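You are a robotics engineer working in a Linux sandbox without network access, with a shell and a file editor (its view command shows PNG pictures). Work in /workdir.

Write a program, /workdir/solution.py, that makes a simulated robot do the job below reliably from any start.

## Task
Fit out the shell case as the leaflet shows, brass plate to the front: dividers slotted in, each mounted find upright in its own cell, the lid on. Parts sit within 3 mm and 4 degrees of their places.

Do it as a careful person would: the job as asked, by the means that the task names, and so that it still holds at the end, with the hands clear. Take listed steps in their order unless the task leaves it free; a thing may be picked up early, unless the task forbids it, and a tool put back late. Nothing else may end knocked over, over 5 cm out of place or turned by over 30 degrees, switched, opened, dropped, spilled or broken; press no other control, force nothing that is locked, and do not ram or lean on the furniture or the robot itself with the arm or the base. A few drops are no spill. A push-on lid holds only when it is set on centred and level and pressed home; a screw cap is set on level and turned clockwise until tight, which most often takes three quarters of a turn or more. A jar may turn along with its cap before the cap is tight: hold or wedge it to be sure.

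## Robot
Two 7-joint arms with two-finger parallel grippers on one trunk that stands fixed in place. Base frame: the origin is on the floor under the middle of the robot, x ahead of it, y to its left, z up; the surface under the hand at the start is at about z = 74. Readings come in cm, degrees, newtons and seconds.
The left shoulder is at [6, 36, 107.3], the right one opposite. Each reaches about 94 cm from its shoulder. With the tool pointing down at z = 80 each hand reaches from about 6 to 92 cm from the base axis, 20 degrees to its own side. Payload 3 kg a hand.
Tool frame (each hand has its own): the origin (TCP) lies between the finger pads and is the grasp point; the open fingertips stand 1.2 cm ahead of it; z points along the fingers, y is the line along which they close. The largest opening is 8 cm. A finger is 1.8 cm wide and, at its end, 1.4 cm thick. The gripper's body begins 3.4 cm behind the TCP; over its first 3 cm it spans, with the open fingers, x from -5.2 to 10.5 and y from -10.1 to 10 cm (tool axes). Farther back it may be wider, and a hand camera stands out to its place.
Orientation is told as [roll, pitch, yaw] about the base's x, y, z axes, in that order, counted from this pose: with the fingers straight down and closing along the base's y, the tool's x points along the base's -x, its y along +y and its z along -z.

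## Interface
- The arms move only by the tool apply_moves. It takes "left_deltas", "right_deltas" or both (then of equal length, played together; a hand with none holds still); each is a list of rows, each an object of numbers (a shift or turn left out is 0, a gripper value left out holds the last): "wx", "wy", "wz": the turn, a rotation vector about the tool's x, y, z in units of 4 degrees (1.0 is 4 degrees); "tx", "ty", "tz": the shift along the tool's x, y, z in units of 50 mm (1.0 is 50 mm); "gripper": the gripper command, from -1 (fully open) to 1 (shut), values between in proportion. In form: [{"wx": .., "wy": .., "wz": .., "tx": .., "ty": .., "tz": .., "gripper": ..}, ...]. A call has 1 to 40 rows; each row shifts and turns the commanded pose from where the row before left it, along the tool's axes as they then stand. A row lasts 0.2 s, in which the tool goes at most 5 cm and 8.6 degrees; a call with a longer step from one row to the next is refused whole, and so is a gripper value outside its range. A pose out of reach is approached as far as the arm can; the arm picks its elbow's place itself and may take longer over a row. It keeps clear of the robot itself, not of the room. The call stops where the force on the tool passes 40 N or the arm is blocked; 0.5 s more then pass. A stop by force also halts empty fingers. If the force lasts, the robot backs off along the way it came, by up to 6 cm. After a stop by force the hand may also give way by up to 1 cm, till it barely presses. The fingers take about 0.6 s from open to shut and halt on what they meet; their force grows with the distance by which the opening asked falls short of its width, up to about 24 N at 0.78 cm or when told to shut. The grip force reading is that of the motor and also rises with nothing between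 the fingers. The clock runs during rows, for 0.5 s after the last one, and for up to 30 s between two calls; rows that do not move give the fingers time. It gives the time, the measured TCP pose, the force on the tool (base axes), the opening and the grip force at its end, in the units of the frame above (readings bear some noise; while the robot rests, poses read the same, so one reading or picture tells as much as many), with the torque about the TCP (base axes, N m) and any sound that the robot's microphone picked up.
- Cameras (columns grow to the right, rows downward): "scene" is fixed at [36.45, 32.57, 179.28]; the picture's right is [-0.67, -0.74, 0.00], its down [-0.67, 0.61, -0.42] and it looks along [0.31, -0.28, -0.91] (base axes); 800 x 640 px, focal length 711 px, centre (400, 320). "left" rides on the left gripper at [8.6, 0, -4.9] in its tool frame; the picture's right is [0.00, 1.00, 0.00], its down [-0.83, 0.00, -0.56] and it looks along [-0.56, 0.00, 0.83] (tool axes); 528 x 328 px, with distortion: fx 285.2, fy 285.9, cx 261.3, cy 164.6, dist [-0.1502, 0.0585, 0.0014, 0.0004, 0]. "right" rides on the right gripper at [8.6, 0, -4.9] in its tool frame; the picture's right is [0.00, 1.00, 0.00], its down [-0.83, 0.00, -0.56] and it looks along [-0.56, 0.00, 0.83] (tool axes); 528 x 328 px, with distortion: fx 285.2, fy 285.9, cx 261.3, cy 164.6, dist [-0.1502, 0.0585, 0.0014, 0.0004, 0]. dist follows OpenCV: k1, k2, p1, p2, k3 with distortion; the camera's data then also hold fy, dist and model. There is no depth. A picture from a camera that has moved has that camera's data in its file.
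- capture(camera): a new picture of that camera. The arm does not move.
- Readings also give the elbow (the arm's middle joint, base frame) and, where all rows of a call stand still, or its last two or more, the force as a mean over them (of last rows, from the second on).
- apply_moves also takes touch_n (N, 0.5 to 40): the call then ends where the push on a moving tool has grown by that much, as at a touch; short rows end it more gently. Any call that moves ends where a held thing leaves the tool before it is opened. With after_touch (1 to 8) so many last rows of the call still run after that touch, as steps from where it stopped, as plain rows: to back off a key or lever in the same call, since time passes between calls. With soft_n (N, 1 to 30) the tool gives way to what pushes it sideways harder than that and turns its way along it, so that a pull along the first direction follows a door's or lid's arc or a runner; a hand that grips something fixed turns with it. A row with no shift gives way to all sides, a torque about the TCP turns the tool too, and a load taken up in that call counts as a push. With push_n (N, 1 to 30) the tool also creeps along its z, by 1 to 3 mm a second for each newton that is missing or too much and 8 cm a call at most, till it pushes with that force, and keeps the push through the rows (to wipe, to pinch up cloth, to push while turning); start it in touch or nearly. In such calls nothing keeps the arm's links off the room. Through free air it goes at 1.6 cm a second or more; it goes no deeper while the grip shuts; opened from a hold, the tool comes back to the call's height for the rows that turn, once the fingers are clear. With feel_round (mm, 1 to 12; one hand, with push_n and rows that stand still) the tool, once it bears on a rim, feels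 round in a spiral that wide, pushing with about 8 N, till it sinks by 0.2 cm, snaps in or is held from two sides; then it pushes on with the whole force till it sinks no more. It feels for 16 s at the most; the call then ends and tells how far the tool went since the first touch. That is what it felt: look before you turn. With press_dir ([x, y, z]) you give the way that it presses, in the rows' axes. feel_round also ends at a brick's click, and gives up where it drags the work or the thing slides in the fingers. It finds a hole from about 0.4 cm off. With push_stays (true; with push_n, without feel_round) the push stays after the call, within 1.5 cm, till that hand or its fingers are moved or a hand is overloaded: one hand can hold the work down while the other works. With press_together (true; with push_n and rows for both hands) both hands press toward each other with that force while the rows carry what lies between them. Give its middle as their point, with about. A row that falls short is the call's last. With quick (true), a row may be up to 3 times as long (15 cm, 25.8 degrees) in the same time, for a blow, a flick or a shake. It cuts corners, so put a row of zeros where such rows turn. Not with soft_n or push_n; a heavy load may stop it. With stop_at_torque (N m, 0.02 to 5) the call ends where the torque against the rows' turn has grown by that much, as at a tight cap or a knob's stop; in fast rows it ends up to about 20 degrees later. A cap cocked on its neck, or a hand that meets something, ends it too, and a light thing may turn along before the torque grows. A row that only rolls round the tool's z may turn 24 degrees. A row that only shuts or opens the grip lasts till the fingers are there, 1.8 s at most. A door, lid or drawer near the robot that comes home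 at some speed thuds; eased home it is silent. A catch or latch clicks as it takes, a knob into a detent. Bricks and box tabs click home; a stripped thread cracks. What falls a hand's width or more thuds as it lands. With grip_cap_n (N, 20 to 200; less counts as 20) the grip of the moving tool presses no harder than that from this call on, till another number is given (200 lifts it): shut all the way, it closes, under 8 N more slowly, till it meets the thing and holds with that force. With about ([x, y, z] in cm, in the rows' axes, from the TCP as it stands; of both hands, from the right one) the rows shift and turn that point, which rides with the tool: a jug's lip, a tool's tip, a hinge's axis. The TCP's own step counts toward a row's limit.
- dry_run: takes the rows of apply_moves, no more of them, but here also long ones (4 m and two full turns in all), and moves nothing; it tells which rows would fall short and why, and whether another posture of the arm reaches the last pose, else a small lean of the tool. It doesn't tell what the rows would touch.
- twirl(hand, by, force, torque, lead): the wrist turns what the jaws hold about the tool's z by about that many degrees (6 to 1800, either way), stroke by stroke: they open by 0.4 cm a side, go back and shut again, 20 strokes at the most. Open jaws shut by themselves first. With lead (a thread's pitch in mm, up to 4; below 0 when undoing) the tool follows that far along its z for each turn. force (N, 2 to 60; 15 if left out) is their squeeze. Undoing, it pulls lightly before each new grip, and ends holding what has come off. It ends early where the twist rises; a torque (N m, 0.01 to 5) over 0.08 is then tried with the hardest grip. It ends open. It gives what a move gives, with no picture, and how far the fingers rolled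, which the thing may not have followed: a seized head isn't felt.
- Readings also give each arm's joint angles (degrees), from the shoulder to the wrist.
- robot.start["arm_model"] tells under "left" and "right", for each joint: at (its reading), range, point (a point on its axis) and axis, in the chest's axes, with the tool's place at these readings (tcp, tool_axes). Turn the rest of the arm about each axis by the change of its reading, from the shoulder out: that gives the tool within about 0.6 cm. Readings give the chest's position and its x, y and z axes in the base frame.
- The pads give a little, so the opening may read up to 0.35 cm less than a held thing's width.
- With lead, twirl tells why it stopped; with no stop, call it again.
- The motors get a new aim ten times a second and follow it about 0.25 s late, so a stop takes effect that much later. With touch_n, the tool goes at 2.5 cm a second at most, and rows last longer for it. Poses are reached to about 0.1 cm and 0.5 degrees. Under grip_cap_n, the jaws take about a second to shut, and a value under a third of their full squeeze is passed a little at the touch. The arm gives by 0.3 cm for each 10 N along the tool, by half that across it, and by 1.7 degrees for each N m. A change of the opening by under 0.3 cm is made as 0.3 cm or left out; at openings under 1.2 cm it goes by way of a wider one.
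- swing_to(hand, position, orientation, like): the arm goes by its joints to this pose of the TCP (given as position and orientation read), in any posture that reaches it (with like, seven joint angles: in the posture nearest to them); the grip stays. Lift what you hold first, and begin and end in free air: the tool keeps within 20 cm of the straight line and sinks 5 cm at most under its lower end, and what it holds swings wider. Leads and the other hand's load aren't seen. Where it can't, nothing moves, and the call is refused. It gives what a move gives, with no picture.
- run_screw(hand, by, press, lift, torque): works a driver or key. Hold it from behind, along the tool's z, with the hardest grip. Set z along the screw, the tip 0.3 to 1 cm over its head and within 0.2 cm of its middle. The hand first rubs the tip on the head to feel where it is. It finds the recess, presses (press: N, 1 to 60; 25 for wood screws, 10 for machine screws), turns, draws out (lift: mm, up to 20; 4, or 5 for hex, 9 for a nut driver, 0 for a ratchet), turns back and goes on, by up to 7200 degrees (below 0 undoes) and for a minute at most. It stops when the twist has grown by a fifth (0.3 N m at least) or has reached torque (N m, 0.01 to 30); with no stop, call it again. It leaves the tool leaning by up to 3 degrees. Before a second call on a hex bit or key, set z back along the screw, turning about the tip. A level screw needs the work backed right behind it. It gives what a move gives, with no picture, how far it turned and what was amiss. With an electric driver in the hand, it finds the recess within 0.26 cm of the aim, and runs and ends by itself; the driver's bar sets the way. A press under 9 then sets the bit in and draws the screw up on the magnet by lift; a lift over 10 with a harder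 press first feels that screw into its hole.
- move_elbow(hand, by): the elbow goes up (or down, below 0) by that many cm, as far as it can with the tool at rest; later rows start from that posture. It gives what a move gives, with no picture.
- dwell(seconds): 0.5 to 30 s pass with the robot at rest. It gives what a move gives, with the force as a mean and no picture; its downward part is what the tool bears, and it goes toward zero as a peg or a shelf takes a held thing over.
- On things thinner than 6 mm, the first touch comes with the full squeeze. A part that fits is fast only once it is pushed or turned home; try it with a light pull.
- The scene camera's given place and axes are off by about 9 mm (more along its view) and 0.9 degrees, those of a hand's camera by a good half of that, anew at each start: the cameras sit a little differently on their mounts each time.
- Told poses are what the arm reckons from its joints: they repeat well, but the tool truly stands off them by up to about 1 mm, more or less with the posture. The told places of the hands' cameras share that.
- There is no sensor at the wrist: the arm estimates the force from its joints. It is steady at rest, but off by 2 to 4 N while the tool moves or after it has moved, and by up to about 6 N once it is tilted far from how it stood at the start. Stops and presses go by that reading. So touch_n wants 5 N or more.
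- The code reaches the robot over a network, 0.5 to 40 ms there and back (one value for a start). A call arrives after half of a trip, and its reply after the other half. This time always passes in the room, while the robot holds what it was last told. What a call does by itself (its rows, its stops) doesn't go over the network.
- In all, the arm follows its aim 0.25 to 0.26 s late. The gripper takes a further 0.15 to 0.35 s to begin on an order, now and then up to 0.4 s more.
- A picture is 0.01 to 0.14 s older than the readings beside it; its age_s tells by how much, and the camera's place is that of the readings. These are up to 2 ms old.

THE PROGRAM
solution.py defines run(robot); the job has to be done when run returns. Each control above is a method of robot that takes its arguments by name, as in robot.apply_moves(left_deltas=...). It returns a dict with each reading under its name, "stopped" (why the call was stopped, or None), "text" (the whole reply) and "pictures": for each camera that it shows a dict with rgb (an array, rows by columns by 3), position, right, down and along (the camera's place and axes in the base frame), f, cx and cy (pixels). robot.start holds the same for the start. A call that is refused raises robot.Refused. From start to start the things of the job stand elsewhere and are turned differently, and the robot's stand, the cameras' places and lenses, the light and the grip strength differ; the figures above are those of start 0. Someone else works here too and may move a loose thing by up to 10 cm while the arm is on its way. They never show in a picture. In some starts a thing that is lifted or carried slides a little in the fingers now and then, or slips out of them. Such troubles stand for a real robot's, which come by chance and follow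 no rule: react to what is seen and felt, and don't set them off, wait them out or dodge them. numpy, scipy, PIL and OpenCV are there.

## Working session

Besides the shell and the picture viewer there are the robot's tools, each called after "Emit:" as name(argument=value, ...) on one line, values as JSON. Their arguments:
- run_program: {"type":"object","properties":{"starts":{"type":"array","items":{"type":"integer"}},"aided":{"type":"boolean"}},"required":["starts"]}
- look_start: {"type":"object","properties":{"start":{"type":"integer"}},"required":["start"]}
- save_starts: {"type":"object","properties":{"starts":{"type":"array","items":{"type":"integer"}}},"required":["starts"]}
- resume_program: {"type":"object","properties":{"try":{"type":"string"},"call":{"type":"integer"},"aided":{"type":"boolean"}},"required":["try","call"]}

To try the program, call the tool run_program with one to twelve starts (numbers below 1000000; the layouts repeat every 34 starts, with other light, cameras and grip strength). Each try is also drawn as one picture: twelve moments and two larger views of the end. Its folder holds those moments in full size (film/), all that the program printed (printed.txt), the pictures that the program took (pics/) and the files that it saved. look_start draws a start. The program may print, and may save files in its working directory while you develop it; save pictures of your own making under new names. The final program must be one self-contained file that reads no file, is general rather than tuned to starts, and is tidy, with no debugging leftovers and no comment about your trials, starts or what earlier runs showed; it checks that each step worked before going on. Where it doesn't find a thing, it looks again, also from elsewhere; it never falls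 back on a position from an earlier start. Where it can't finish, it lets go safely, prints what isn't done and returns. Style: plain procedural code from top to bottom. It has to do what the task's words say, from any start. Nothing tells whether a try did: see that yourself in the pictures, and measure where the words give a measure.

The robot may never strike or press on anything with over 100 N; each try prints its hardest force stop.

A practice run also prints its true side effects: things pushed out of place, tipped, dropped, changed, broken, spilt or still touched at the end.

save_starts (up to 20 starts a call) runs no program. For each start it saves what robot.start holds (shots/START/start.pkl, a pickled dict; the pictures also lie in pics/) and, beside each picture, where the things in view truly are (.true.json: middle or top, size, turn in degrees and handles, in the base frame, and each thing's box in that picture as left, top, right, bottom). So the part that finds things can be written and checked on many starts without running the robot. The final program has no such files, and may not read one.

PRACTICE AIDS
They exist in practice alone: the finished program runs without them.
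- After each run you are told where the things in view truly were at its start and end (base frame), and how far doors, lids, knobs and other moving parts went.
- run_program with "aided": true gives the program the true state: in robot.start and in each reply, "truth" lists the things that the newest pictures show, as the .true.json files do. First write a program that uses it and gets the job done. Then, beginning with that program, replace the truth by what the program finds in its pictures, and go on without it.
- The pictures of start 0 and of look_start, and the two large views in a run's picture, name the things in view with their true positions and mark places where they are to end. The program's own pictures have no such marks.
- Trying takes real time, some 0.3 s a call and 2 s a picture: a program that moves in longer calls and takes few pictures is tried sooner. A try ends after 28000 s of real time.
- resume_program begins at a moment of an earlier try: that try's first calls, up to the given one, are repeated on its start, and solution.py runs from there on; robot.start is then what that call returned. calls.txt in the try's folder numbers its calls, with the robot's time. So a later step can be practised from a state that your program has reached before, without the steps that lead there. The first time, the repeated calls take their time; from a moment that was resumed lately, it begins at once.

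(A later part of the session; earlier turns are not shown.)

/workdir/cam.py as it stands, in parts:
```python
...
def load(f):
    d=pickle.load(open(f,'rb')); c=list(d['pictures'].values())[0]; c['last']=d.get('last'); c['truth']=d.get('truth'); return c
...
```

```bash
cd /workdir && for d in runs/066*; do echo "$d: $(ls $d/pics/*.png | sed -E 's/.*_(scene|left|right)\.png/\1/' | cut -c1 | tr -d '\n')"; done; ls runs/066_start157/pics | head -5; cat runs/066_start157/pics/$(ls runs/066_start157/pics | grep json | sed -n 8p); cat end066.txt | head -30
```

```text
runs/066_start157: lrsslllllllrrrrrrrlrrrrrrrrllllrrllllllllllllllllrrrrrlllrrrrrlllrrrrrrrrrrrlllrrrrrllllrrlllrrrrrrrrrrrrrrrrlllllllrrllrllrlllllrr
runs/066_start158: lrsslllllllrrrrrrrlrrrrrllllrrllllllllllllllllrrrrrlllrrrrrlllrrrrrlllrrrrrrrrlrrrrrllllllrrrrrrrrrlrrrrlrllllllllrrllrrlllrlllllllrr
runs/066_start159: lrsslllllllrrrrrrrlrrrrrrrrrllrrlllllrrrlllllrrrrrrrrlllrrrrrrrrrrrrrrrrrrrrrrrrrrlllrrrrrrrrrrrrrrrrrrlrrrlrrlrllllrllllrrr
runs/066_start160: lrsslllllllrrrrrrrlrrrrllrrllllllllllllllllrrrrrlllrrrrrlllrrrrrrlllrrrrrrlllrrrrrrrrrrrrrrrrrrrrrlllllllrrllllrrllrlllllrr
runs/066_start161: lrsslllllllrrrrrrrlrrrrllllrrllllllllllllllllrrrrrlllrrrrrlllrrrrrlllrrrrrlllrrrrlrlllrrlllrrrrrrrrllllllllllllllllllllllrr
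runs/066_start162: lrsslllllllrrrrrrrlrrrrrrrrrrllllrrllllllllllllllllrrrrrlllrrrrrlllrrrrrlllrrrrrlllrrrrllrrrrlllrrlllrrrrrrrrlllllllrllrlllrrlllllllrr
runs/066_start163: lrsslllllllrrrrrrrlrrrlllrlllllrrlrrllllllllllllllllrrrrrlllrrrrrlllllllllllrrrrrrrrrrrrrllllrrrrllrrrrlrrrrrrrrrllrrrrlllllllllrrllrlll
runs/066_start164: lrsslllllllrrrrrrrlrrrrrllllrrllllllllllllllllrrrrrlllrrrrrlllrrrrrrrlllrrrrrlllrrrrllrlllrrlllrrrrrrrrlllllllllllrllrlllrlllllrr
runs/066_start165: lrsslllllllrrrrrrrlrrrrrrrllrrlllllrrrlllllrrrrrrrrlllrrrrrrrrrrrrrrrrrrrrrrrlllllrrrrrrrrrrrrrrrlllrrrrrrllrlrlrrlrrllllrrr
runs/066_start166: lrsslllllllrrrrrrrlrrrrrllllllrrllllllllllllllllrrrrrlllrrrrrlllrrrrllrlllrlllrlllrrrrlrlllrrlllrrrrlrrrrlllllllllllllllllllrr
000_left.json
000_left.png
000_right.json
000_right.png
000_scene.json
{"position": [58.26, 3.94, 88.85], "right": [0.0049, 1.0, -0.0036], "down": [0.6212, -0.0002, 0.7837], "along": [0.7837, -0.0061, -0.6211], "f": 285.2, "cx": 261.3, "cy": 164.6, "fy": 285.9, "dist": [-0.1502, 0.0585, 0.0014, 0.0004, 0], "model": "radial", "age_s": 0.084}157 : long divider middle [73.5, 4.4, 76.5], turned -93.0 degrees; short divider middle [70.6, 8.0, 76.5], turned -3.0 degrees; long divider middle [67.3, 4.7, 76.5], turned -93.0 degrees; short divider middle [70.3, 1.1, 76.5], turned -3.0 degrees; mounted pink scallop middle [76.9, 11.3, 76.2], turned -91.0 degrees; mounted green sea glass middle [76.6, 4.3, 76.0], turned -93.0 degrees; mounted white sand dollar middle [76.2, -2.7, 76.1], turned -21.0 degrees; mounted brown cockle middle [70.9, 11.5, 76.3], turned -93.0 degrees; mounted orange starfish middle [70.5, 4.5, 76.2], turned -93.0 degrees; mounted purple scallop middle [70.1, -2.5, 76.2], turned -94.0 degrees; mounted blue sea glass middle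 [64.5, 11.8, 76.0], turned -92.0 degrees; mounted beige whelk middle [64.3, 4.8, 76.5], turned -93.0 degrees; mounted yellow cockle middle [63.9, -2.0, 76.3], turned -93.0 degrees; glazed case lid middle [70.4, 4.5, 79.7], turned -93.0 degrees
158 : long divider middle [72.9, 5.1, 76.5], turned 89.0 degrees; short divider middle [69.9, 8.6, 76.5], turned 179.0 degrees; long divider middle [66.7, 5.1, 76.5], turned -91.0 degrees; short divider middle [69.7, 1.6, 76.5], turned 179.0 degrees; mounted pink scallop middle [76.0, 12.0, 76.2], turned -90.0 degrees; mounted green sea glass middle [75.9, 5.0, 76.0], turned -91.0 degrees; mounted white sand dollar middle [76.0, -1.9, 76.1], turned 124.0 degrees; mounted brown cockle middle [69.8, 12.2, 76.3], turned -91.0 degrees; mounted orange starfish middle [69.9, 5.1, 76.2], turned -90.0 degrees; mounted purple scallop middle [69.7, -2.0, 76.2], turned -91.0 degrees; mounted blue sea glass middle [63.7, 12.3, 76.0], turned -91.0 degrees; mounted beige whelk middle [63.5, 5.2, 76.5], turned -90.0 degrees; mounted yellow cockle middle [63.6, -1.7, 76.3], turned -91.0 degrees; glazed case lid middle [69.8, 5.1, 79.7], turned 89.0 degrees
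159 : long divider middle [73.4, -0.2, 76.5], turned 90.0 degrees; short divider middle [70.3, 3.3, 76.5], turned 0.0 degrees; long divider middle [67.2, -0.2, 76.5], turned -90.0 degrees; short divider middle [70.3, -3.7, 76.5], turned 0.0 degrees; mounted pink scallop middle [76.5, 6.9, 76.2], turned -89.0 degrees; mounted green sea glass middle [76.6, -0.3, 76.0], turned -91.0 degrees; mounted white sand dollar middle [76.5, -7.2, 76.1], turned 125.0 degrees; mounted brown cockle middle [70.3, 6.8, 76.3], turned -90.0 degrees; mounted orange starfish middle [70.4, -0.1, 76.2], turned -17.0 degrees; mounted purple scallop middle [70.3, -7.1, 76.2], turned -91.0 degrees; mounted blue sea glass middle [64.2, 6.8, 76.0], turned -90.0 degrees; mounted beige whelk middle [64.3, -0.2, 76.5], turned -89.0 degrees; mounted yellow cockle middle [64.1, -7.0, 76.3], turned -90.0 degrees; glazed case lid middle [70.3, -0.3, 79.7], turned 90.0 degrees
160 : long divider middle [73.1, 4.6, 76.5], turned 89.0 degrees; short divider middle [70.1, 8.1, 76.5], turned 0.0 degrees; long divider middle [66.9, 4.7, 76.5], turned -91.0 degrees; short divider middle [70.0, 1.1, 76.5], turned -1.0 degrees; mounted pink scallop middle [76.1, 11.7, 76.2], turned -90.0 degrees; mounted green sea glass middle [76.2, 4.6, 76.0], turned -91.0 degrees; mounted white sand dollar middle [76.2, -2.4, 76.1], turned -91.0 degrees; mounted brown cockle middle [70.1, 11.6, 76.3], turned -89.0 degrees; mounted orange starfish middle [70.1, 4.6, 76.2], turned -91.0 degrees; mounted purple scallop middle [69.9, -2.3, 76.2], turned -92.0 degrees; mounted blue sea glass middle [63.9, 11.7, 76.0], turned -91.0 degrees; mounted beige whelk middle [63.9, 4.8, 76.5], turned -92.0 degrees; mounted yellow cockle middle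 [63.7, -2.4, 76.3], turned -92.0 degrees; glazed case lid middle [70.1, 4.6, 79.7], turned 89.0 degrees
161 : long divider middle [72.9, 10.2, 76.5], turned -89.0 degrees; short divider middle [69.8, 13.6, 76.5], turned -179.0 degrees; long divider middle [66.8, 10.0, 76.5], turned -89.0 degrees; short divider middle [69.9, 6.6, 76.5], turned -179.0 degrees; mounted pink scallop middle [75.8, 17.3, 76.2], turned -88.0 degrees; mounted green sea glass middle [76.1, 10.3, 76.0], turned -89.0 degrees; mounted white sand dollar middle [76.2, 3.2, 76.1], turned -89.0 degrees; mounted brown cockle middle [69.7, 17.0, 76.3], turned -89.0 degrees; mounted orange starfish middle [69.9, 10.2, 76.2], turned -17.0 degrees; mounted purple scallop middle [69.9, 3.2, 76.2], turned -89.0 degrees; mounted blue sea glass middle [63.5, 16.9, 76.0], turned -88.0 degrees; mounted beige whelk middle [63.7, 10.0, 76.5], turned -90.0 degrees; mounted yellow cockle middle [63.8, 2.9, 76.3], turned -89.0 degrees; glazed case lid middle [69.9, 10.1, 79.7], turned -89.0 degrees
162 : long divider middle [73.5, 4.5, 76.5], turned 88.0 degrees; short divider middle [70.5, 8.1, 76.5], turned -1.0 degrees; long divider middle [67.3, 4.7, 76.5], turned -91.0 degrees; short divider middle [70.3, 1.1, 76.5], turned -2.0 degrees; mounted pink scallop middle [76.6, 11.4, 76.2], turned -91.0 degrees; mounted green sea glass middle [76.5, 4.5, 76.0], turned -92.0 degrees; mounted white sand dollar middle [76.3, -2.5, 76.1], turned 52.0 degrees; mounted brown cockle middle [70.5, 11.5, 76.3], turned -91.0 degrees; mounted orange starfish middle [70.5, 4.6, 76.2], turned -17.0 degrees; mounted purple scallop middle [70.2, -2.3, 76.2], turned -92.0 degrees; mounted blue sea glass middle [64.4, 11.7, 76.0], turned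 -90.0 degrees; mounted beige whelk middle [64.3, 4.7, 76.5], turned -93.0 degrees; mounted yellow cockle middle [64.0, -2.3, 76.3], turned -91.0 degrees; glazed case lid middle [70.3, 4.5, 79.7], turned -91.0 degrees
163 : long divider middle [72.7, 4.7, 76.5], turned -99.0 degrees; short divider middle [70.3, 8.6, 76.5], turned -9.0 degrees; long divider middle [66.6, 5.7, 76.5], turned -99.0 degrees; short divider middle [69.1, 1.7, 76.5], turned -9.0 degrees; mounted pink scallop middle [76.9, 11.3, 76.2], turned -98.0 degrees; mounted green sea glass middle [75.8, 4.2, 76.0], turned -100.0 degrees; mounted white sand dollar middle [74.8, -2.7, 76.1], turned -171.0 degrees; mounted brown cockle middle [70.8, 12.2, 76.3], turned -100.0 degrees; mounted orange starfish middle [69.7, 5.3, 76.2], turned -98.0 degrees; mounted purple scallop middle [68.5, -1.5, 76.2], turned -99.0 degrees; mounted blue sea glass middle [64.7, 13.2, 76.0], turned -96.0 degrees; mounted beige whelk middle [63.5, 6.2, 76.5], turned -100.0 degrees; mounted yellow cockle middle [62.5, -0.6, 76.3], turned -100.0 degrees; glazed case lid middle [69.7, 5.1, 79.7], turned -99.0 degrees
164 : long divider middle [73.5, 4.6, 76.5], turned -92.0 degrees; short divider middle [70.5, 8.2, 76.5], turned -2.0 degrees; long divider middle [67.3, 4.8, 76.5], turned -92.0 degrees; short divider middle [70.2, 1.2, 76.5], turned -2.0 degrees; mounted pink scallop middle [76.7, 11.6, 76.2], turned -91.0 degrees; mounted green sea glass middle [76.5, 4.5, 76.0], turned -93.0 degrees; mounted white sand dollar middle [76.4, -2.5, 76.1], turned -94.0 degrees; mounted brown cockle middle [70.6, 11.8, 76.3], turned -92.0 degrees; mounted orange starfish middle [70.6, 4.7, 76.2], turned -164.0 degrees; mounted purple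 scallop middle [70.2, -2.1, 76.2], turned -92.0 degrees; mounted blue sea glass middle [64.5, 11.9, 76.0], turned -93.0 degrees; mounted beige whelk middle [64.2, 5.0, 76.5], turned -93.0 degrees; mounted yellow cockle middle [64.0, -2.1, 76.3], turned -92.0 degrees; glazed case lid middle [70.3, 4.7, 79.7], turned -92.0 degrees
165 : long divider middle [73.1, -0.5, 76.5], turned -92.0 degrees; short divider middle [70.2, 3.1, 76.5], turned -2.0 degrees; long divider middle [66.9, -0.3, 76.5], turned -92.0 degrees; short divider middle [69.9, -3.9, 76.5], turned 178.0 degrees; mounted pink scallop middle [76.5, 6.4, 76.2], turned -91.0 degrees; mounted green sea glass middle [76.2, -0.5, 76.0], turned -91.0 degrees; mounted white sand dollar middle [75.9, -7.5, 76.1], turned -91.0 degrees; mounted brown cockle middle [70.3, 6.5, 76.3], turned -92.0 degrees; mounted orange starfish middle [70.1, -0.3, 76.2], turned 52.0 degrees; mounted purple scallop middle [69.9, -7.2, 76.2], turned -92.0 degrees; mounted blue sea glass middle [64.2, 6.7, 76.0], turned -92.0 degrees; mounted beige whelk middle [64.0, -0.1, 76.5], turned -92.0 degrees; mounted yellow cockle middle [63.6, -7.1, 76.3], turned -92.0 degrees; glazed case lid middle [70.0, -0.4, 79.7], turned -92.0 degrees
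166 : long divider middle [72.8, 14.8, 76.5], turned -92.0 degrees; short divider middle [69.9, 18.4, 76.5], turned 178.0 degrees; long divider middle [66.6, 15.1, 76.5], turned 88.0 degrees; short divider middle [69.6, 11.5, 76.5], turned -2.0 degrees; mounted pink scallop middle [76.0, 21.8, 76.2], turned -91.0 degrees; mounted green sea glass middle [75.8, 14.8, 76.0], turned -92.0 degrees; mounted white sand dollar middle [75.6, 7.8, 76.1], turned -92.0 degrees; mounted brown cockle middle [69.9, 21.9, 76.3], turned -92.0 degrees; mounted orange starfish middle [69.7, 14.9, 76.2], turned -92.0 degrees; mounted purple scallop middle [69.4, 8.1, 76.2], turned -92.0 degrees; mounted blue sea glass middle [63.7, 22.1, 76.0], turned -91.0 degrees; mounted beige whelk middle [63.6, 15.2, 76.5], turned -93.0 degrees; mounted yellow cockle middle [63.3, 8.2, 76.3], turned -92.0 degrees; glazed case lid middle [69.7, 14.9, 79.7], turned -92.0 degrees
```

```bash
cd /workdir && sed -n 1805,2045p solution.py
```

```text
            merit = min(room_round(pick, FIND_GAP, name), 0.8) - swing / 1000 - 0.2 * (twist > 0)
            ways.append((merit, hand, start, find_hold(yaw)))
    return sorted(ways, key=lambda way: -way[0])


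def ease_into_cell(name, pose):
    """The merit of the best way from a pose to the find's cell; below 0 if there is none."""
    ways = ways_into_cell(name, pose)
    return ways[0][0] if ways else -1.0


def best_grip(name, pose):
    """The hand and the grip that have the most room round a find."""
    holds = [find_hold(yaw, height) for yaw in range(0, 360, 10) for height in FIND_GRIPS]
    grips = [(min(room_round(pose @ hold, FIND_GAP, name), 0.8) - hold[2, 3] / 2, hand, hold)
             for hand, hold in product(SIDE, holds) if spare_reach(hand, pose @ hold) > 0.7]
    if not grips:
        raise Trouble(f"the {name} is out of reach")
    return max(grips, key=lambda grip: grip[0] + 0.02 * (grip[1] == nearer_hand(pose[:3, 3])))[1:]


def free_spot(name, pose, hand, hold):
    """A clear spot on the board nearest to a find, from which it can go on to its cell."""
    placers = [each for each in SIDE if any(spare_reach(each, cell_pose(name) @ find_hold(yaw)) > 0.7 for yaw in CELL_YAWS)]
    others = np.array([other[:3, 3] for each, other in world["finds"].items() if each != name] + [(0, 0, 0)])
    board = min(world["boards"].values(), key=lambda board: beyond_edge(board, BOARD_HALF, pose[:3, 3])
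                + 99 * (beyond_edge(board, BOARD_HALF, world["lid"][:3, 3]) < 0))
    spots = []
    for point in plane_points(nudged(board, (0, 0, 0, -5, 0, BOARD_THICK)), (9.5, 10.5), 0.5).reshape(-1, 3):
        free = min(np.linalg.norm((others - point)[:, :2], axis=1).min(), beyond_edge(world["case"], CASE_HALF, point) + 1.3)
        onward = any(spare_reach(each, pose_of(point) @ find_hold(bearing(each, point))) > 1.5 for each in placers)
        spots.append((min(free, 6.6) + 2 * (onward and free > 4.8) - 0.01 * np.linalg.norm(point - pose[:3, 3]), free, point))
    for _, free, point in sorted(spots, key=lambda spot: -spot[0]):
        goals = [flat_pose(point, yaw_of(pose) + turn) for turn in sorted(range(-180, 180, 15), key=abs) if free > 4.2]
        goals = [goal for goal in goals
                 if spare_reach(hand, goal @ hold) > 0.7 and room_round(goal @ hold, FIND_GAP, name) > 0.35]
        if goals:
            return max(goals, key=lambda goal: min(ease_into_cell(name, goal), 0.5))
    raise Trouble(f"there is no room to set the {name} down")


def grip_find(hand, tool):
    """Comes down along the tool's axis and grips a find's mount; tells whether it did."""
    if move(hand, tool @ pose_of(-2.5 * UP), tool, step=0.5, touch_n=TOUCH):
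        settle(hand, tool)
    if apart(tool_now(hand), tool)[0] < 0.25:
        width = grasp(hand, FIND_SQUEEZE)
        if FIND_WIDTHS[0] < width < FIND_WIDTHS[1]:
            return True
        set_gap(hand, FIND_GAP)
    rise(hand, CLEAR)
    return False


def take_find(hand, pose, hold):
    """Grips a find and lifts it; gives the tool's pose on it, or None if it was not where it had been."""
    set_gap(hand, FIND_GAP)
    travel(hand, pose @ pose_of(UP * 3.0) @ hold)
    view = look(hand)
    seen, share, _ = fit_outline([view], pose, mount_outline, (0, 0, 0, 0.3, 0.3, 0), (14, 8, 4, 3))
    if share < 0.35 or apart(seen, pose)[0] > 0.5 or not grip_find(hand, seen @ hold):
        return None
    grip = inverse(tool_now(hand)) @ seen
    grip[1, 3] = 0
    rise(hand, FIND_CARRY)
    return inverse(grip)


def set_find_down(hand, hold, spots, height=FIND_CARRY):
    """Sets the held find on the first of the spots where nothing lies under it."""
    for spot in spots:
        rise(hand, height)
        if not travel(hand, at_height(spot @ hold, height), height, step=3):
            raise Trouble("the arm does not get to the board")
        move(hand, shifted(spot @ hold, -0.2 * UP), step=0.3, touch_n=TOUCH)
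        if (tool_now(hand) - spot @ hold)[2, 3] < 0.7:
            break
    set_gap(hand, FIND_GAP)
    rise(hand, CLEAR)
    return spot


def locate_stray_find(name, point):
    """The pose of the middle of a find's mount, however it rests; the search begins at a point."""
    def seen_round(place):
        target = np.array([*place[:2], TABLE + 2])
        hand = nearer_hand(target)
        views = [look_from_afar(hand, target, 22, bearing(hand, target) / 3 + yaw, lean)
                 for yaw, lean in ((0, 30), (-60, -6), (0, -14), (60, -6))]
        note_finds(views[0])
        others = [pose for each, pose in world["finds"].items() if each != name] + [cell_pose(each) for each in world["placed"]]
        views = [dict(view, screens=obstacles()) for view in views]
        return spot_stray_find(views, name, target, [carried(pose, UP * MOUNT_HEIGHT / 2) for pose in others])

    best = (1.05, None)
    for place in [point, *table_places(point)]:
        score, middle = seen_round(place)
        if score > 0.85 and np.linalg.norm((middle[:3, 3] - place)[:2]) > 4:
            score, middle = seen_round(middle[:3, 3])
        if score > 0.85:
            best = max(best, (score + 0.2 * (np.linalg.norm((middle[:3, 3] - point)[:2]) < 12), middle), key=lambda fit: fit[0])
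        if best[0] > 1.22:
            break
    if best[1] is None:
        raise Trouble(f"the {name} is nowhere to be seen")
    return best[1]


def ways_for_stray(name, middle):
    """Hands and tool poses that grip a mount across, from the shell's side or from the other; the best first."""
    ways = []
    for yaw, lean, roll, depth in product(range(0, 360, 15), (-18, 0, 18, 35, 50), (-12, 0, 12), (-0.1, 0.15, 0.35, 0.6)):
        tool = nudged(tool_pose(middle[:3, 3], yaw, lean), (roll, 0, 0, 0, 0, 0)) @ pose_of(UP * (depth - FINGERTIP))
        across, skew, along = middle[:3, 2] @ tool[:3, :3]
        slant = np.degrees(np.arctan2(across, -along))
        hands = [hand for hand in SIDE if spare_reach(hand, tool) > 0.7]
        if hands and abs(skew) < 0.55 and abs(wrapped(slant, 180)) < 42:
            room = min(room_round(tool @ pose_of(-back * UP), FIND_GAP, name) for back in (0, 2))
            merit = min(room, 0.4) + 0.6 * (depth - abs(skew)) - (abs(wrapped(slant, 180)) + abs(lean) + abs(roll)) / 400
            grip = tool_pose(UP * MOUNT_HEIGHT / 2, 0, slant) @ pose_of(UP * (depth - FINGERTIP))
            ways += [(merit + 0.01 * (hand == nearer_hand(tool[:3, 3])), hand, tool, grip) for hand in hands if room > 0]
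    return sorted(ways, key=lambda way: -way[0])


def turn_find_over(giver, grip):
    """Passes a find that is held from below to the other hand; gives that hand and its hold from the shell's side."""
    taker, hold = OTHER[giver], tool_pose(UP * (MOUNT_HEIGHT / 2 - 0.05), 0, FIND_LEAN) @ pose_of(-FINGERTIP * UP)
    meeting = pose_of(HANDOVER, turned((90 * SIDE[giver], 0, 0)) @ turned(UP * 180))
    takes = meeting @ flat_pose((0, 0, 0), 90 * SIDE[giver]) @ hold
    swing(giver, meeting @ grip)
    for _ in range(2):
        swing(taker, takes @ pose_of(-12 * UP))
        if hand_over(giver, meeting @ grip, takes, FIND_SQUEEZE, FIND_WIDTHS):
            swing(taker, tool_pose((HANDOVER[0], SIDE[taker] * 20.0, HANDOVER[2])))
            return taker, hold
    raise Trouble("an overturned find cannot be handed over")


def retrieve_find(name, point):
    """Sets a find that was lost near a point upright on a board, unless it lies so there or in its cell."""
    for attempt in range(8):
        middle = locate_stray_find(name, point)
        point = middle[:3, 3]
        pose = world["finds"][name] = resting(pose_of(point))
        flat = tilt_of(middle) < 22 and point[2] - pose[2, 3] < MOUNT_HEIGHT / 2 + 0.25
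        if flat and (off_board(pose) < -0.7 or apart(pose, cell_pose(name))[0] < 2.5):
            return
        ways = ways_for_stray(name, middle)
        if not ways:
            break
        _, hand, tool, grip = ways[attempt // 2 * 3 % len(ways)]
        set_gap(hand, FIND_GAP)
        travel(hand, tool @ pose_of(-3.5 * UP), CLEAR + 2)
        try:
            if grip_find(hand, tool):
                rise(hand, CLEAR, step=0.5)
                hand, hold = turn_find_over(hand, grip) if grip[2, 2] > 0 else (hand, find_hold(0))
                point = set_find_down(hand, hold, [free_spot(name, pose, hand, hold)], CLEAR)[:3, 3]
        except Slipped as slip:
            point = slip.args[0][:3, 3]
    raise Trouble(f"the {name} lies where the fingers cannot take it")


def lower_into_cell(hand, name, hold):
    """Lets the held find down as far as the fingers fit into its cell, and lets it go."""
    hover_over_case(hand, lambda: cell_pose(name) @ hold, FIND_CARRY, lambda tool: [])
    tips = TIPS_IN_MIDDLE if name == FINDS[4] else TIPS_AT_WALL
    goal = at_height(cell_pose(name) @ hold, TABLE + CASE_FLOOR + tips + FINGERTIP)
    above = at_height(goal, TABLE + CASE_HEIGHT + FINGERTIP + 0.2)
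    move(hand, above, step=0.5, touch_n=TOUCH)
    settle(hand, above)
    creep(hand, goal, step=0.4)
    settle(hand, goal, 0.04, 2)
    set_gap(hand, max(reading(hand, "finger_gap") + 0.2, 3.86))
    rise(hand, FIND_CARRY, step=0.4)


def find_in_cell(view, name):
    """A find's pose in its cell, if the view shows it there; its mount is lost in the shade."""
    cell = cell_pose(name)
    points = plane_points(shifted(cell, UP * RIM_HEIGHT), (3.8, 4.2), 0.06)
    colours = top_view(view, points)[0]
    view = dict(view, image=view["image"] * max(CELL_LIGHT / np.median(colours.max(-1)), 1))
    likeness = (np.log(colours.max(-1) + 4) if name in PALE else
                -10 * np.linalg.norm(tints(colours) - FIND_LOOKS[name][:3], axis=-1))

    def rim(x, y):
        beyond = beyond_rim(name, x + 1j * y)
        return [evenly(np.abs(beyond + 0.2) < 0.17) - evenly(np.abs(beyond - 0.12) < 0.09)]

    scores, _ = pattern_scores(likeness, 0.06, 2.3, rim, range(0, 360, 6))
    scores[beyond_edge(cell, (1.2, 1.6), points) > 0] = -np.inf
    pose = flat_pose((*points.reshape(-1, 3)[scores.argmax(), :2], cell[2, 3]), yaw_of(cell))
    pose, share = fit_find(view, name, pose, shell_outline(name))
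    return flat_pose((*pose[:2, 3], cell[2, 3]), yaw_of(pose)) if share > 0.5 else None


def see_in_cell(hand, name):
    """The pose of a find in its cell, or None if neither camera shows it there."""
    for camera in (hand, OTHER[hand]):
        view = look_from_above(camera, cell_pose(name)[:3, 3])
        if not check_case(view, least=0.78):
            see_case(camera)
            view = look_from_above(camera, cell_pose(name)[:3, 3])
            check_case(view)
        pose = find_in_cell(view, name)
        if pose is not None:
            return pose
    return None


def slide_fingers(hand, goal):
    """Brings pressing fingers to the goal's place and yaw, at the height that they press at."""
    for gain in (1.0, 0.7, 0.7, 0.7):
        now = tool_now(hand)
        shift, turn = (goal - now)[:3, 3] * (1, 1, 0), wrapped(tool_angles(hand, goal)[1] - tool_angles(hand, now)[1])
        if np.linalg.norm(shift) < 0.03 and abs(turn) < 0.3:
            return
        aim = shifted(world["aim"][hand], gain * shift) @ flat_pose((0, 0, 0), -gain * turn)
        if not move(hand, aim, step=0.06, rest=2, touch_n=JAM):
            return


def room_in_cell(name, spot):
    """How far the shut fingers at a spot may move before they come too near a side of the find's cell."""
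    tips, at_rim = (carried(spot, list(product((-FINGER_HALF, FINGER_HALF), (-half, half), (0,))))
                    for half in (FINGER_THICK, FINGER_THICK + 0.2 * ("whelk" in name)))
    return -max(*beyond_edge(cell_pose(name), CELL_HALF, tips), *beyond_edge(world["case"], CASE_INSIDE, at_rim)) - 0.12


def spots_beside_whelk(pose):
    """The tall whelk would tip under the fingers, so they bear on its mount; gives merits and spots."""
    spots = []
    for side, angle, along in product((-1, 1), range(-12, 49, 6), np.linspace(-1.2, 1.2, 7)):
        beside = flat_pose((0, 0, 0), side * angle)
        out = (shell_corners("beige whelk") @ beside[:3, 0] * side).max() + FINGER_HALF + 0.17
        spots.append((along / 10 - abs(angle) / 100, pose @ beside @ pose_of((side * out, along, 0))))
    return spots


def spots_behind(name, pose, shift):
```

```bash
cd /workdir && cat > seq.py <<'EOF'
import sys, json, glob, numpy as np
for d in sys.argv[1:]:
    out = []
    for f in sorted(glob.glob(d + "/pics/*.json")):
        j = json.load(open(f))
        n = f.split("/")[-1][:-5]
        if "scene" in n:
            continue
        p, a = np.array(j["position"]), np.array(j["along"])
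        t = (76 - p[2]) / a[2]
        q = p + t * a
        out.append(f"{int(n[:3])}{n[4]}({q[0]:.0f},{q[1]:.0f}|{t:.0f})")
    print(d)
    print(" ".join(out[16:]))
EOF
python3 seq.py runs/066_start15* runs/066_start160
```

```text
runs/066_start157
45l(69,33|38) 49r(69,-24|38) 52r(57,-17|13) 56r(57,-17|10) 74r(73,-24|32) 77r(79,-25|13) 79r(56,-32|13) 84r(58,-30|11) 98r(69,-11|13) 103l(73,4|28) 116l(64,4|28) 119l(66,33|38) 132l(65,33|38) 136r(68,-23|38) 149r(64,-23|38) 152l(77,32|30) 156l(80,39|13) 164l(55,9|14) 167l(55,10|12) 170l(68,9|13) 205l(68,5|30) 208l(65,6|30) 210l(68,4|30) 212l(78,32|30) 216l(85,39|13) 224l(56,9|14) 227l(56,10|12) 231l(62,10|13) 265l(62,5|30) 267l(62,5|30) 269l(62,5|30) 272r(77,-24|30) 276r(79,-29|12) 286r(67,-6|14) 290r(69,-6|12) 293r(68,8|13) 327l(65,8|30) 329l(65,8|30) 332l(65,8|30) 336r(77,-24|30) 339r(84,-29|13) 350r(67,-6|14) 353r(69,-6|12) 356r(68,1|13) 391l(65,1|30) 393l(63,3|30) 395l(65,1|30) 399r(76,-25|13) 402r(73,-24|10) 412r(70,-3|12) 425r(71,0|13) 444r(73,-5|13) 446r(61,-33|13) 448r(66,-26|13) 451r(62,-24|10) 459r(58,-3|12) 477r(61,-1|13) 479r(57,-15|13) 484l(52,-18|10) 492l(70,6|12) 509l(71,2|13) 513r(76,-15|13) 517r(77,-15|10) 526r(64,4|12) 546r(65,8|13) 548r(68,-9|13) 553l(69,-8|10) 562l(58,4|12) 580l(62,7|13) 598l(62,4|13) 602r(67,-31|13) 604r(65,-15|13) 610l(60,-16|10) 619l(67,13|13) 637l(64,11|13) 642r(74,-29|13) 645r(71,-34|10) 654r(58,11|12) 672r(62,11|13) 674r(62,-32|13) 676r(67,-33|13) 679r(62,-32|13) 682r(61,-33|10) 687r(64,-3|13) 704r(65,1|13) 706r(65,5|28) 708r(68,-4|13) 725r(68,-4|13) 727r(67,-33|13) 730r(62,-31|10) 744r(60,-23|13) 749l(54,-21|10) 757l(71,13|13) 774l(72,9|13) 776l(64,5|28) 788l(69,5|28) 790l(78,14|13) 792l(77,7|13) 797r(77,-6|13) 817r(77,-5|13) 821l(73,14|13) 823l(72,7|13) 827r(72,-4|13) 832l(67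,12|13) 834l(67,6|13) 838r(66,-3|13) 842l(64,33|27) 845l(62,31|15) 852l(69,3|16) 854l(68,2|14) 870l(71,5|30) 873r(65,-24|38) 885r(68,-24|38)
runs/066_start158
45l(69,33|38) 49r(69,-24|38) 52r(58,-10|13) 56r(57,-11|10) 74r(54,-22|13) 79r(56,-19|10) 94l(73,5|28) 106l(64,5|28) 109l(68,33|38) 122l(65,33|38) 127r(68,-24|38) 140r(64,-24|38) 144l(78,32|30) 148l(80,25|13) 157l(56,9|14) 160l(56,10|12) 163l(68,9|13) 194l(68,5|30) 197l(65,6|30) 199l(68,5|30) 201l(78,32|30) 205l(85,40|13) 216l(56,9|14) 219l(56,11|12) 222l(62,10|13) 257l(62,5|30) 259l(62,5|30) 261l(62,5|30) 265r(77,-24|30) 268r(79,-29|13) 279r(63,-6|14) 282r(62,-6|12) 285r(62,9|13) 320l(65,9|30) 322l(65,9|30) 324l(65,9|30) 329r(77,-24|30) 332r(84,-29|13) 340r(63,-6|14) 344r(61,-6|12) 347r(62,1|13) 380l(65,2|30) 382l(63,3|30) 384l(65,2|30) 389r(74,-21|13) 392r(68,-20|10) 401r(70,-3|13) 417r(70,1|13) 419r(54,-19|13) 424l(58,-22|10) 434l(64,-1|13) 451l(65,-4|13) 455r(64,-25|13) 458r(61,-28|10) 466r(60,-3|12) 483r(57,-0|13) 485r(53,-11|13) 488r(58,-11|10) 496r(70,4|12) 509r(73,2|13) 532l(71,2|13) 536r(77,-16|13) 539r(73,-12|10) 547r(64,6|12) 564r(67,3|13) 566r(66,-20|13) 571l(62,-16|10) 577l(58,4|13) 595l(61,7|13) 613l(62,5|13) 615l(64,5|28) 617l(62,5|13) 621r(66,-32|13) 623r(58,-34|13) 626r(58,-36|10) 635r(64,13|13) 654r(66,10|13) 656r(74,-34|13) 659r(71,-34|10) 668r(57,11|12) 687r(61,11|13) 707l(60,10|13) 711r(66,-32|13) 713r(66,-32|13) 717r(63,-35|10) 731r(56,-22|13) 736l(53,-27|10) 742r(59,-25|13) 748l(54,-27|10) 757l(70,13|13) 774l(71,9|13) 794l(73,15|13) 796l(64,5|28) 808l(69,5|28) 810l(78,15|13) 812l(77,8|13) 816r(77,-5|13) 834r(77,-5|13) 838l(73,14|13) 840l(72,7|13) 844r(72,-4|13) 864r(72,-4|13) 868l(67,12|13) 870l(66,5|13) 889l(67,5|13) 893r(66,-3|13) 897l(65,31|27) 900l(63,29|15) 909l(68,3|16) 911l(68,3|15) 928l(71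,5|30) 931l(65,33|38) 942l(68,32|38) 945r(65,-24|38) 956r(68,-24|38)
runs/066_start159
45l(69,28|38) 49r(69,-29|38) 52r(59,-19|13) 56r(59,-17|10) 70r(53,-41|13) 74r(54,-43|10) 91r(67,-13|13) 94r(63,-18|10) 108r(73,-1|28) 120r(64,-1|28) 124l(66,29|38) 137l(65,29|38) 141r(68,-29|38) 155r(65,-29|38) 158l(77,29|30) 162l(79,21|13) 171l(55,4|14) 174l(55,5|12) 177l(68,4|13) 211r(68,-1|30) 214r(63,-4|30) 216r(68,-1|30) 220l(77,29|30) 224l(84,36|13) 231l(55,4|14) 235l(55,5|12) 238l(62,4|13) 272r(62,-0|30) 274r(61,-1|30) 276r(62,-0|30) 278r(78,-28|30) 282r(80,-34|13) 292r(68,-11|14) 296r(69,-11|12) 299r(68,3|13) 334l(65,3|30) 337l(63,4|30) 339l(65,3|30) 343r(78,-28|30) 346r(85,-34|13) 357r(68,-11|14) 360r(69,-11|12) 363r(68,-4|13) 394r(65,-4|30) 396r(63,-5|30) 398r(65,-4|30) 400r(76,-24|13) 403r(74,-30|10) 408r(70,-8|12) 423r(72,-5|13) 425r(54,-28|13) 428r(53,-33|10) 437r(64,-6|12) 454r(67,-9|13) 456r(68,-32|13) 459r(65,-33|10) 469r(58,-6|12) 485r(61,-9|13) 487r(62,-25|13) 489r(69,-26|13) 492r(68,-26|10) 500r(67,-1|12) 519r(64,2|13) 521r(61,-16|13) 526l(60,-20|10) 534l(58,-1|13) 550l(61,2|13) 554r(67,-37|13) 557r(64,-40|10) 567r(70,8|12) 583r(70,9|13) 585r(54,-37|13) 588r(56,-42|10) 598r(64,6|12) 614r(67,5|13) 616r(75,-35|13) 619r(72,-30|10) 628r(58,6|12) 645r(62,6|13) 647r(63,-24|13) 650r(57,-23|10) 660r(73,-1|12) 675r(70,2|13) 677r(64,-0|28) 688r(69,-0|28) 691l(77,9|13) 696r(77,-3|13) 698r(77,-10|13) 717r(77,-10|13) 721l(72,9|13) 725r(72,-3|13) 728r(72,-10|13) 732l(67,7|13) 736r(66,-2|13) 756l(67,1|13) 758l(69,-0|28) 761l(66,1|13) 780l(67,1|13) 784r(67,-7|13) 788l(66,27|27) 791l(64,25|15) 800l(68,-2|16) 802l(68,-3|15) 818r(71,-0|30) 821r(65,-29|38) 832r(68,-28|38)
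runs/066_start160
45l(69,33|38) 49r(69,-24|38) 52r(61,-11|13) 56r(56,-9|10) 74r(59,-34|13) 79l(73,4|28) 93l(64,5|28) 96r(68,-24|38) 109r(64,-24|38) 113l(78,33|30) 117l(80,26|13) 126l(55,9|14) 129l(55,10|12) 132l(68,9|13) 168l(68,4|30) 170l(64,6|30) 172l(68,4|30) 175l(78,33|30) 178l(85,40|13) 187l(55,9|14) 190l(55,10|12) 194l(62,9|13) 228l(62,5|30) 230l(62,5|30) 232l(62,5|30) 236r(77,-24|30) 239r(79,-29|13) 248r(67,-6|14) 251r(69,-6|12) 254r(68,8|13) 290l(65,9|30) 292l(65,8|30) 295l(65,8|30) 299r(77,-24|30) 302r(84,-29|12) 311r(68,-6|14) 314r(69,-6|12) 317r(68,1|13) 352l(65,1|30) 354l(63,3|30) 356l(65,1|30) 361r(74,-26|13) 364r(70,-26|10) 371r(70,-3|13) 387r(71,1|13) 406r(73,-5|13) 408r(57,-27|13) 413l(57,-22|10) 419l(64,-1|12) 438l(64,-5|13) 442r(66,-24|13) 445r(63,-27|10) 455r(58,-3|12) 473r(61,-1|13) 492r(60,0|13) 494r(56,-11|13) 499l(52,-13|10) 509l(70,4|12) 526l(73,7|13) 530r(74,-18|13) 533r(69,-17|10) 543r(64,3|12) 560r(64,7|13) 562r(65,-15|13) 565r(63,-19|10) 574r(60,4|12) 591r(57,7|13) 593r(63,-30|13) 595r(52,-30|13) 598r(54,-35|10) 605r(66,10|12) 619r(63,14|13) 621r(70,-30|13) 624r(71,-34|10) 634r(57,11|12) 649r(61,10|13) 651r(67,-33|13) 653r(67,-33|13) 656r(62,-32|10) 671r(60,-24|13) 676l(55,-22|10) 682l(70,13|13) 694l(71,9|13) 696l(64,5|28) 708l(69,5|28) 710l(78,14|13) 712l(77,7|13) 716r(77,-5|13) 736r(77,-5|13) 740l(72,13|13) 742l(72,7|13) 744l(69,5|28) 746l(72,7|13) 750r(72,-4|13) 770r(69,0|13) 774l(67,12|13) 776l(67,5|13) 780r(66,-3|13) 784l(64,31|27) 787l(63,34|15) 792l(72,7|16) 794l(72,7|14) 811l(71,5|30) 814r(65,-24|38) 825r(68,-24|38)
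```

```bash
cd /workdir && python3 seq.py runs/066_start16[1-6]
```

```text
runs/066_start161
45l(69,38|38) 49r(69,-19|38) 52r(73,-19|32) 54r(81,-35|13) 59r(80,-36|8) 76l(73,9|28) 90l(64,9|28) 92l(67,38|38) 107l(65,38|38) 112r(68,-19|38) 125r(63,-19|38) 129l(78,38|30) 133l(80,45|13) 141l(55,14|14) 144l(55,15|12) 147l(68,14|13) 182l(68,10|30) 184l(66,10|30) 186l(68,9|30) 189l(78,38|30) 192l(85,45|13) 203l(56,14|14) 206l(56,15|12) 209l(62,14|13) 242l(62,10|30) 245l(62,10|30) 247l(62,10|30) 250r(76,-19|30) 254r(78,-24|12) 264r(63,-1|14) 267r(62,-1|12) 271r(62,13|13) 305l(65,14|30) 308l(65,14|30) 310l(65,13|30) 314r(76,-19|30) 318r(83,-24|13) 328r(63,-1|14) 331r(62,-1|12) 334r(62,6|13) 370l(65,6|30) 372l(64,7|30) 374l(65,6|30) 379r(74,-20|13) 382r(69,-20|10) 390r(70,2|12) 405r(70,5|13) 407r(55,-16|13) 412l(53,-19|10) 421l(64,4|12) 434l(66,0|13) 438r(65,-19|13) 441r(61,-22|10) 449r(60,4|12) 466r(57,1|13) 468r(53,-9|13) 474l(53,-7|10) 483l(72,11|13) 502l(69,8|13) 506r(74,-12|13) 509r(69,-12|10) 518r(64,9|12) 538r(64,12|13) 560l(68,10|13) 564r(68,-12|13) 569l(68,-10|10) 577l(58,9|12) 596l(61,12|13) 600r(67,-26|13) 602r(62,-13|13) 607l(56,-12|10) 617l(63,16|13) 631l(67,19|13) 635r(72,-28|13) 638r(67,-26|10) 647r(60,16|12) 663r(57,18|13) 665r(62,-25|13) 667r(62,-25|13) 670r(61,-26|10) 685r(63,-21|13) 690l(58,-19|10) 698l(70,18|13) 716l(72,15|13) 718l(64,10|28) 731l(69,10|28) 733l(77,20|13) 735l(78,13|13) 737l(77,6|13) 756l(77,6|13) 777l(77,6|13) 779l(70,20|13) 781l(70,13|13) 783l(71,6|13) 785l(64,20|13) 787l(64,13|13) 789l(64,6|13) 809l(64,0|13) 811l(64,38|27) 814l(63,36|15) 820l(68,8|16) 822l(68,8|14) 838l(71,10|30) 841r(63,-18|38) 853r(68,-19|38)
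runs/066_start162
45l(69,33|38) 49r(69,-24|38) 52r(59,-11|13) 54r(59,-2|13) 59r(60,-2|9) 77r(73,-24|32) 79r(79,-25|13) 82r(55,-34|13) 86r(51,-33|8) 100r(59,-24|13) 104r(53,-23|10) 118l(73,5|28) 131l(64,4|28) 133l(67,31|38) 146l(65,31|38) 151r(68,-24|38) 164r(64,-24|38) 167l(77,31|30) 171l(79,24|12) 181l(55,9|14) 184l(55,10|12) 187l(68,9|13) 221l(68,5|30) 223l(64,7|30) 226l(68,5|30) 228l(78,31|30) 231l(85,38|13) 242l(55,9|14) 245l(55,11|12) 249l(62,10|13) 281l(62,5|30) 283l(62,5|30) 286l(62,5|30) 289r(77,-24|30) 292r(79,-29|13) 303r(67,-6|14) 306r(69,-6|12) 309r(68,8|13) 344l(65,9|30) 346l(65,9|30) 348l(65,8|30) 353r(77,-24|30) 356r(84,-29|12) 365r(67,-6|14) 369r(69,-6|12) 372r(68,1|13) 406l(65,2|30) 408l(63,3|30) 410l(65,1|30) 415r(77,-25|13) 418r(73,-25|10) 426r(70,-4|12) 444r(71,0|13) 446r(54,-22|13) 451l(57,-23|10) 459l(64,-1|13) 475l(64,-5|13) 479r(70,-24|13) 482r(67,-27|10) 492r(58,-1|12) 509r(61,-4|13) 511r(57,-15|13) 516l(52,-12|10) 526l(73,6|12) 544l(69,3|13) 548r(76,-15|13) 552r(75,-15|10) 561r(67,3|12) 577r(64,6|13) 599l(66,2|13) 617l(66,2|13) 621r(68,-16|13) 624r(68,-15|9) 633r(61,3|12) 651r(57,6|13) 670l(62,5|13) 691l(62,5|13) 710l(62,5|13) 714r(63,-30|13) 716r(61,-19|13) 722l(56,-20|10) 728l(64,11|12) 746l(68,13|13) 750r(70,-31|13) 753r(64,-29|10) 759r(58,11|13) 774r(61,10|13) 776r(63,-31|13) 778r(63,-31|13) 781r(64,-30|10) 795r(54,-24|13) 801l(59,-25|10) 810l(71,12|13) 828l(72,9|13) 830l(65,5|28) 842l(69,5|28) 845l(78,14|13) 847l(77,7|13) 851r(77,-5|13) 855l(73,14|13) 857l(72,7|13) 861r(72,-4|13) 865l(67,12|13) 867l(67,6|13) 885l(67,5|13) 889r(67,-3|13) 909r(65,0|13) 913l(64,32|27) 916l(62,29|14) 921l(68,3|16) 923l(68,2|14) 940l(71,4|30) 943l(65,31|38) 954l(67,31|38) 957r(65,-24|38) 970r(68,-24|38)
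runs/066_start163
45l(69,33|38) 49r(69,-24|38) 52r(58,-11|13) 56r(51,-8|8) 75l(73,4|28) 89l(64,4|28) 91l(67,32|38) 100_(65,-1|13) 100_(65,32|27) 100_(63,30|15) 101_(68,3|16) 101_(67,3|15) 103_(71,5|30) 103_(65,-23|38) 104_(68,-24|38) 105l(65,32|38) 110r(68,-24|38) 124r(65,-24|38) 128l(78,33|30) 132l(80,40|13) 143l(55,9|14) 146l(55,10|12) 149l(68,9|13) 185l(68,5|30) 187l(64,6|30) 189l(68,4|30) 192l(78,32|30) 195l(85,40|13) 206l(55,9|14) 209l(55,10|12) 213l(62,9|13) 245l(62,5|30) 248l(62,5|30) 250l(62,5|30) 253r(77,-24|30) 257r(79,-18|13) 265r(62,-6|14) 268r(61,-6|12) 272r(62,8|13) 307l(65,9|30) 310l(65,8|30) 312l(65,8|30) 316r(77,-24|30) 320r(84,-29|13) 330r(67,-6|14) 333r(68,-6|12) 336r(68,1|13) 371l(65,1|30) 373l(63,2|30) 375l(65,1|30) 399l(68,16|14) 402l(64,5|28) 404l(69,16|14) 407l(70,16|12) 410l(66,2|13) 442l(64,2|30) 444l(63,3|30) 446l(64,2|30) 451r(76,-27|13) 454r(72,-26|10) 463r(68,-3|12) 480r(72,-4|13) 482r(62,-26|13) 485r(57,-23|10) 494r(63,0|12) 512r(66,-3|13) 514r(68,-26|13) 517r(65,-27|10) 526r(56,1|12) 542r(60,-2|13) 544r(57,-15|13) 549l(53,-11|10) 558l(70,4|13) 577l(73,7|14) 594l(73,7|13) 599r(74,-18|13) 602r(70,-17|10) 611r(63,5|13) 629r(67,4|13) 651l(66,8|13) 669l(65,3|13) 673r(68,-16|13) 676r(68,-15|10) 685r(60,6|13) 703r(57,9|13) 726l(61,6|13) 730r(68,-31|13) 733r(56,-33|13) 736r(57,-32|10) 745r(64,12|12) 763r(67,10|13) 765r(74,-34|13) 769r(71,-34|10) 778r(58,13|12) 794r(61,12|13) 816l(60,11|13) 835l(62,13|13) 839r(68,-31|13) 841r(68,-31|13) 844r(62,-31|10) 855r(60,-24|13) 860l(55,-21|10) 869l(71,13|13) 887l(72,9|13) 905l(74,14|13) 907l(64,6|28) 918l(69,5|28) 920l(78,14|13) 922l(76,7|13) 937l(74,2|13) 942r(75,-5|13) 961r(75,-5|13) 965l(73,14|13) 967l(72,7|13) 971r(70,-4|13) 975l(68,13|13) 977l(66,6|13) 996l(66,6|13)
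runs/066_start164
45l(69,33|38) 49r(69,-24|38) 52r(60,-10|13) 56r(57,-13|11) 74r(64,-35|13) 77r(64,-42|8) 95l(73,4|28) 109l(64,4|28) 112l(67,32|38) 126l(65,32|38) 131r(68,-24|38) 144r(64,-24|38) 148l(78,31|30) 152l(81,38|13) 163l(55,9|14) 166l(56,10|12) 169l(68,9|13) 204l(68,4|30) 206l(64,6|30) 208l(68,4|30) 210l(78,31|30) 214l(85,38|13) 225l(55,9|14) 228l(55,10|12) 231l(62,9|13) 265l(62,5|30) 267l(62,5|30) 269l(62,5|30) 273r(77,-24|30) 276r(79,-29|12) 285r(67,-6|14) 288r(69,-6|12) 291r(68,8|13) 327l(65,8|30) 329l(65,8|30) 331l(65,8|30) 335r(77,-24|30) 339r(84,-29|12) 349r(68,-6|14) 352r(69,-6|12) 355r(68,1|13) 390l(65,1|30) 392l(63,3|30) 394l(65,1|30) 399r(74,-25|13) 402r(70,-25|10) 410r(70,-3|12) 427r(71,1|13) 449r(73,-5|13) 468r(73,-5|13) 470r(59,-26|13) 476l(55,-24|10) 483l(64,-1|13) 500l(64,-5|13) 504r(67,-20|13) 507r(66,-22|10) 516r(58,-3|12) 534r(61,-1|13) 536r(58,-12|13) 541l(53,-15|10) 550l(73,5|13) 568l(69,3|13) 572r(76,-21|13) 575r(72,-19|10) 584r(64,3|12) 604r(65,7|13) 620l(67,7|13) 637l(66,2|13) 641r(69,-13|13) 647l(69,-11|10) 656l(58,6|12) 673l(61,3|13) 677r(68,-31|13) 679r(64,-15|13) 685l(58,-15|10) 694l(64,11|12) 712l(68,13|13) 716r(73,-33|13) 719r(68,-33|10) 729r(61,13|12) 747r(57,11|13) 749r(62,-32|13) 751r(62,-32|13) 754r(62,-31|10) 768r(60,-23|13) 773l(55,-21|10) 781l(71,13|13) 798l(72,9|13) 817l(74,14|13) 837l(74,13|13) 856l(74,13|13) 876l(71,9|13) 878l(64,5|28) 890l(69,5|28) 892l(77,14|13) 894l(77,7|13) 898r(77,-5|13) 902l(73,14|13) 904l(72,7|13) 908r(72,-4|13) 912l(67,12|13) 932l(66,9|13) 934l(65,2|13) 938r(67,-3|13) 942l(64,33|27) 945l(63,31|14) 952l(69,3|16) 954l(68,2|14) 970l(71,5|30) 973r(65,-24|38) 985r(68,-24|38)
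runs/066_start165
45l(69,28|38) 49r(69,-29|38) 52r(61,-16|13) 55r(55,-17|10) 71r(59,-21|13) 75r(60,-22|10) 91r(73,-1|28) 105r(64,-0|28) 109l(67,29|38) 122l(65,29|38) 126r(68,-29|38) 139r(65,-29|38) 143l(78,29|30) 147l(80,36|13) 158l(56,4|14) 161l(56,5|12) 164l(68,4|13) 200r(68,-0|30) 202r(63,-4|30) 204r(68,-1|30) 209l(78,29|30) 212l(85,36|13) 219l(56,4|14) 222l(56,5|12) 225l(62,4|13) 261r(62,-0|30) 263r(61,-1|30) 265r(62,-1|30) 267r(78,-29|30) 271r(80,-34|13) 278r(68,-11|14) 281r(69,-11|12) 284r(68,3|13) 319l(65,3|30) 321l(63,4|30) 323l(65,3|30) 328r(78,-29|30) 331r(85,-34|12) 342r(63,-11|14) 345r(61,-11|12) 348r(62,-4|13) 379r(65,-4|30) 381r(63,-5|30) 383r(65,-4|30) 386r(75,-26|13) 389r(75,-30|10) 398r(73,-8|12) 416r(69,-5|13) 433r(73,-9|13) 453r(71,-5|13) 456r(55,-30|13) 459r(52,-33|10) 468r(67,-8|12) 486r(63,-5|13) 488r(64,-27|13) 491r(62,-29|10) 500r(58,-8|12) 519r(61,-6|13) 521r(62,-17|13) 526l(56,-18|10) 533l(70,-2|12) 549l(73,2|13) 569l(70,-3|13) 587l(70,-3|13) 591r(76,-24|13) 594r(72,-24|10) 599r(64,-1|12) 619r(65,2|13) 637r(62,-0|13) 654r(68,-2|13) 656r(68,-19|13) 659r(65,-15|10) 668r(58,1|12) 684r(61,-2|13) 686r(67,-38|13) 689r(63,-34|10) 698r(70,8|12) 714r(70,8|13) 717r(54,-20|13) 722l(58,-20|10) 731l(64,6|13) 747l(68,8|13) 751r(74,-35|13) 755r(69,-38|10) 762r(58,6|13) 778r(62,6|13) 780r(64,-0|28) 792r(69,-0|28) 796l(77,9|13) 815l(77,9|13) 819r(77,-3|13) 840l(74,-3|13) 844r(77,-10|13) 848l(72,9|13) 852r(72,-2|13) 854r(72,-9|13) 858l(67,7|13) 862r(66,-1|13) 864r(66,-8|13) 869l(64,29|27) 872l(63,27|15) 881l(68,-2|17) 883l(68,-3|14) 900r(71,-1|30) 903r(65,-28|38) 915r(68,-29|38)
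runs/066_start166
45l(69,43|38) 49r(69,-14|38) 52r(62,-0|13) 55r(56,-1|10) 73r(57,-13|13) 77r(50,-13|8) 91l(73,15|28) 104l(65,14|28) 106l(65,14|28) 120l(64,14|28) 122l(66,43|38) 135l(65,43|38) 140r(68,-14|38) 153r(62,-13|38) 157l(78,42|30) 161l(81,49|13) 172l(55,19|14) 175l(55,20|12) 178l(68,19|13) 211l(68,15|30) 214l(67,15|30) 216l(68,15|30) 218l(78,42|30) 222l(84,34|13) 232l(55,19|14) 236l(55,20|12) 239l(62,19|13) 270l(62,15|30) 272l(62,15|30) 274l(62,15|30) 277r(75,-14|30) 281r(77,-19|13) 291r(62,4|14) 295r(61,4|12) 298r(62,18|13) 335l(65,19|30) 337l(65,19|30) 339l(65,18|30) 343r(75,-14|30) 347r(82,-19|13) 355r(67,4|14) 358r(68,4|12) 361r(68,11|13) 394l(64,12|30) 396l(64,12|30) 398l(64,11|30) 402r(72,-15|13) 405r(68,-15|10) 415r(69,7|12) 432r(69,10|13) 454l(73,10|13) 475l(71,5|13) 479r(55,-14|13) 485l(54,-11|10) 494l(64,9|13) 512l(66,6|13) 517r(66,-12|13) 522l(61,-11|10) 529l(57,7|13) 548l(61,9|13) 552r(56,-3|13) 557l(51,-5|10) 563l(70,14|12) 581l(73,17|13) 585r(72,-8|13) 588r(69,-3|10) 593r(63,16|12) 611r(66,13|13) 633l(65,12|13) 638r(66,-6|13) 643l(63,-3|10) 652l(60,16|12) 666l(56,14|13) 671r(65,-21|13) 673r(59,-25|13) 678l(53,-23|10) 685l(64,21|12) 700l(67,23|13) 704r(74,-24|13) 708r(69,-23|10) 717r(60,21|12) 734r(56,24|16) 758l(61,22|13) 762r(65,-21|13) 764r(65,-21|13) 767r(60,-21|10) 778r(64,-19|13) 784l(59,-17|10) 791l(70,23|12) 808l(72,20|13) 810l(64,15|28) 821l(68,15|28) 823l(77,24|13) 825l(77,17|13) 827l(77,10|13) 830l(71,25|13) 832l(71,18|13) 834l(71,10|13) 836l(65,25|13) 838l(65,18|13) 840l(64,11|13) 842l(65,44|27) 845l(63,41|14) 853l(68,13|16) 855l(67,13|14) 871l(70,15|30) 874r(62,-14|38) 886r(67,-14|38)
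```

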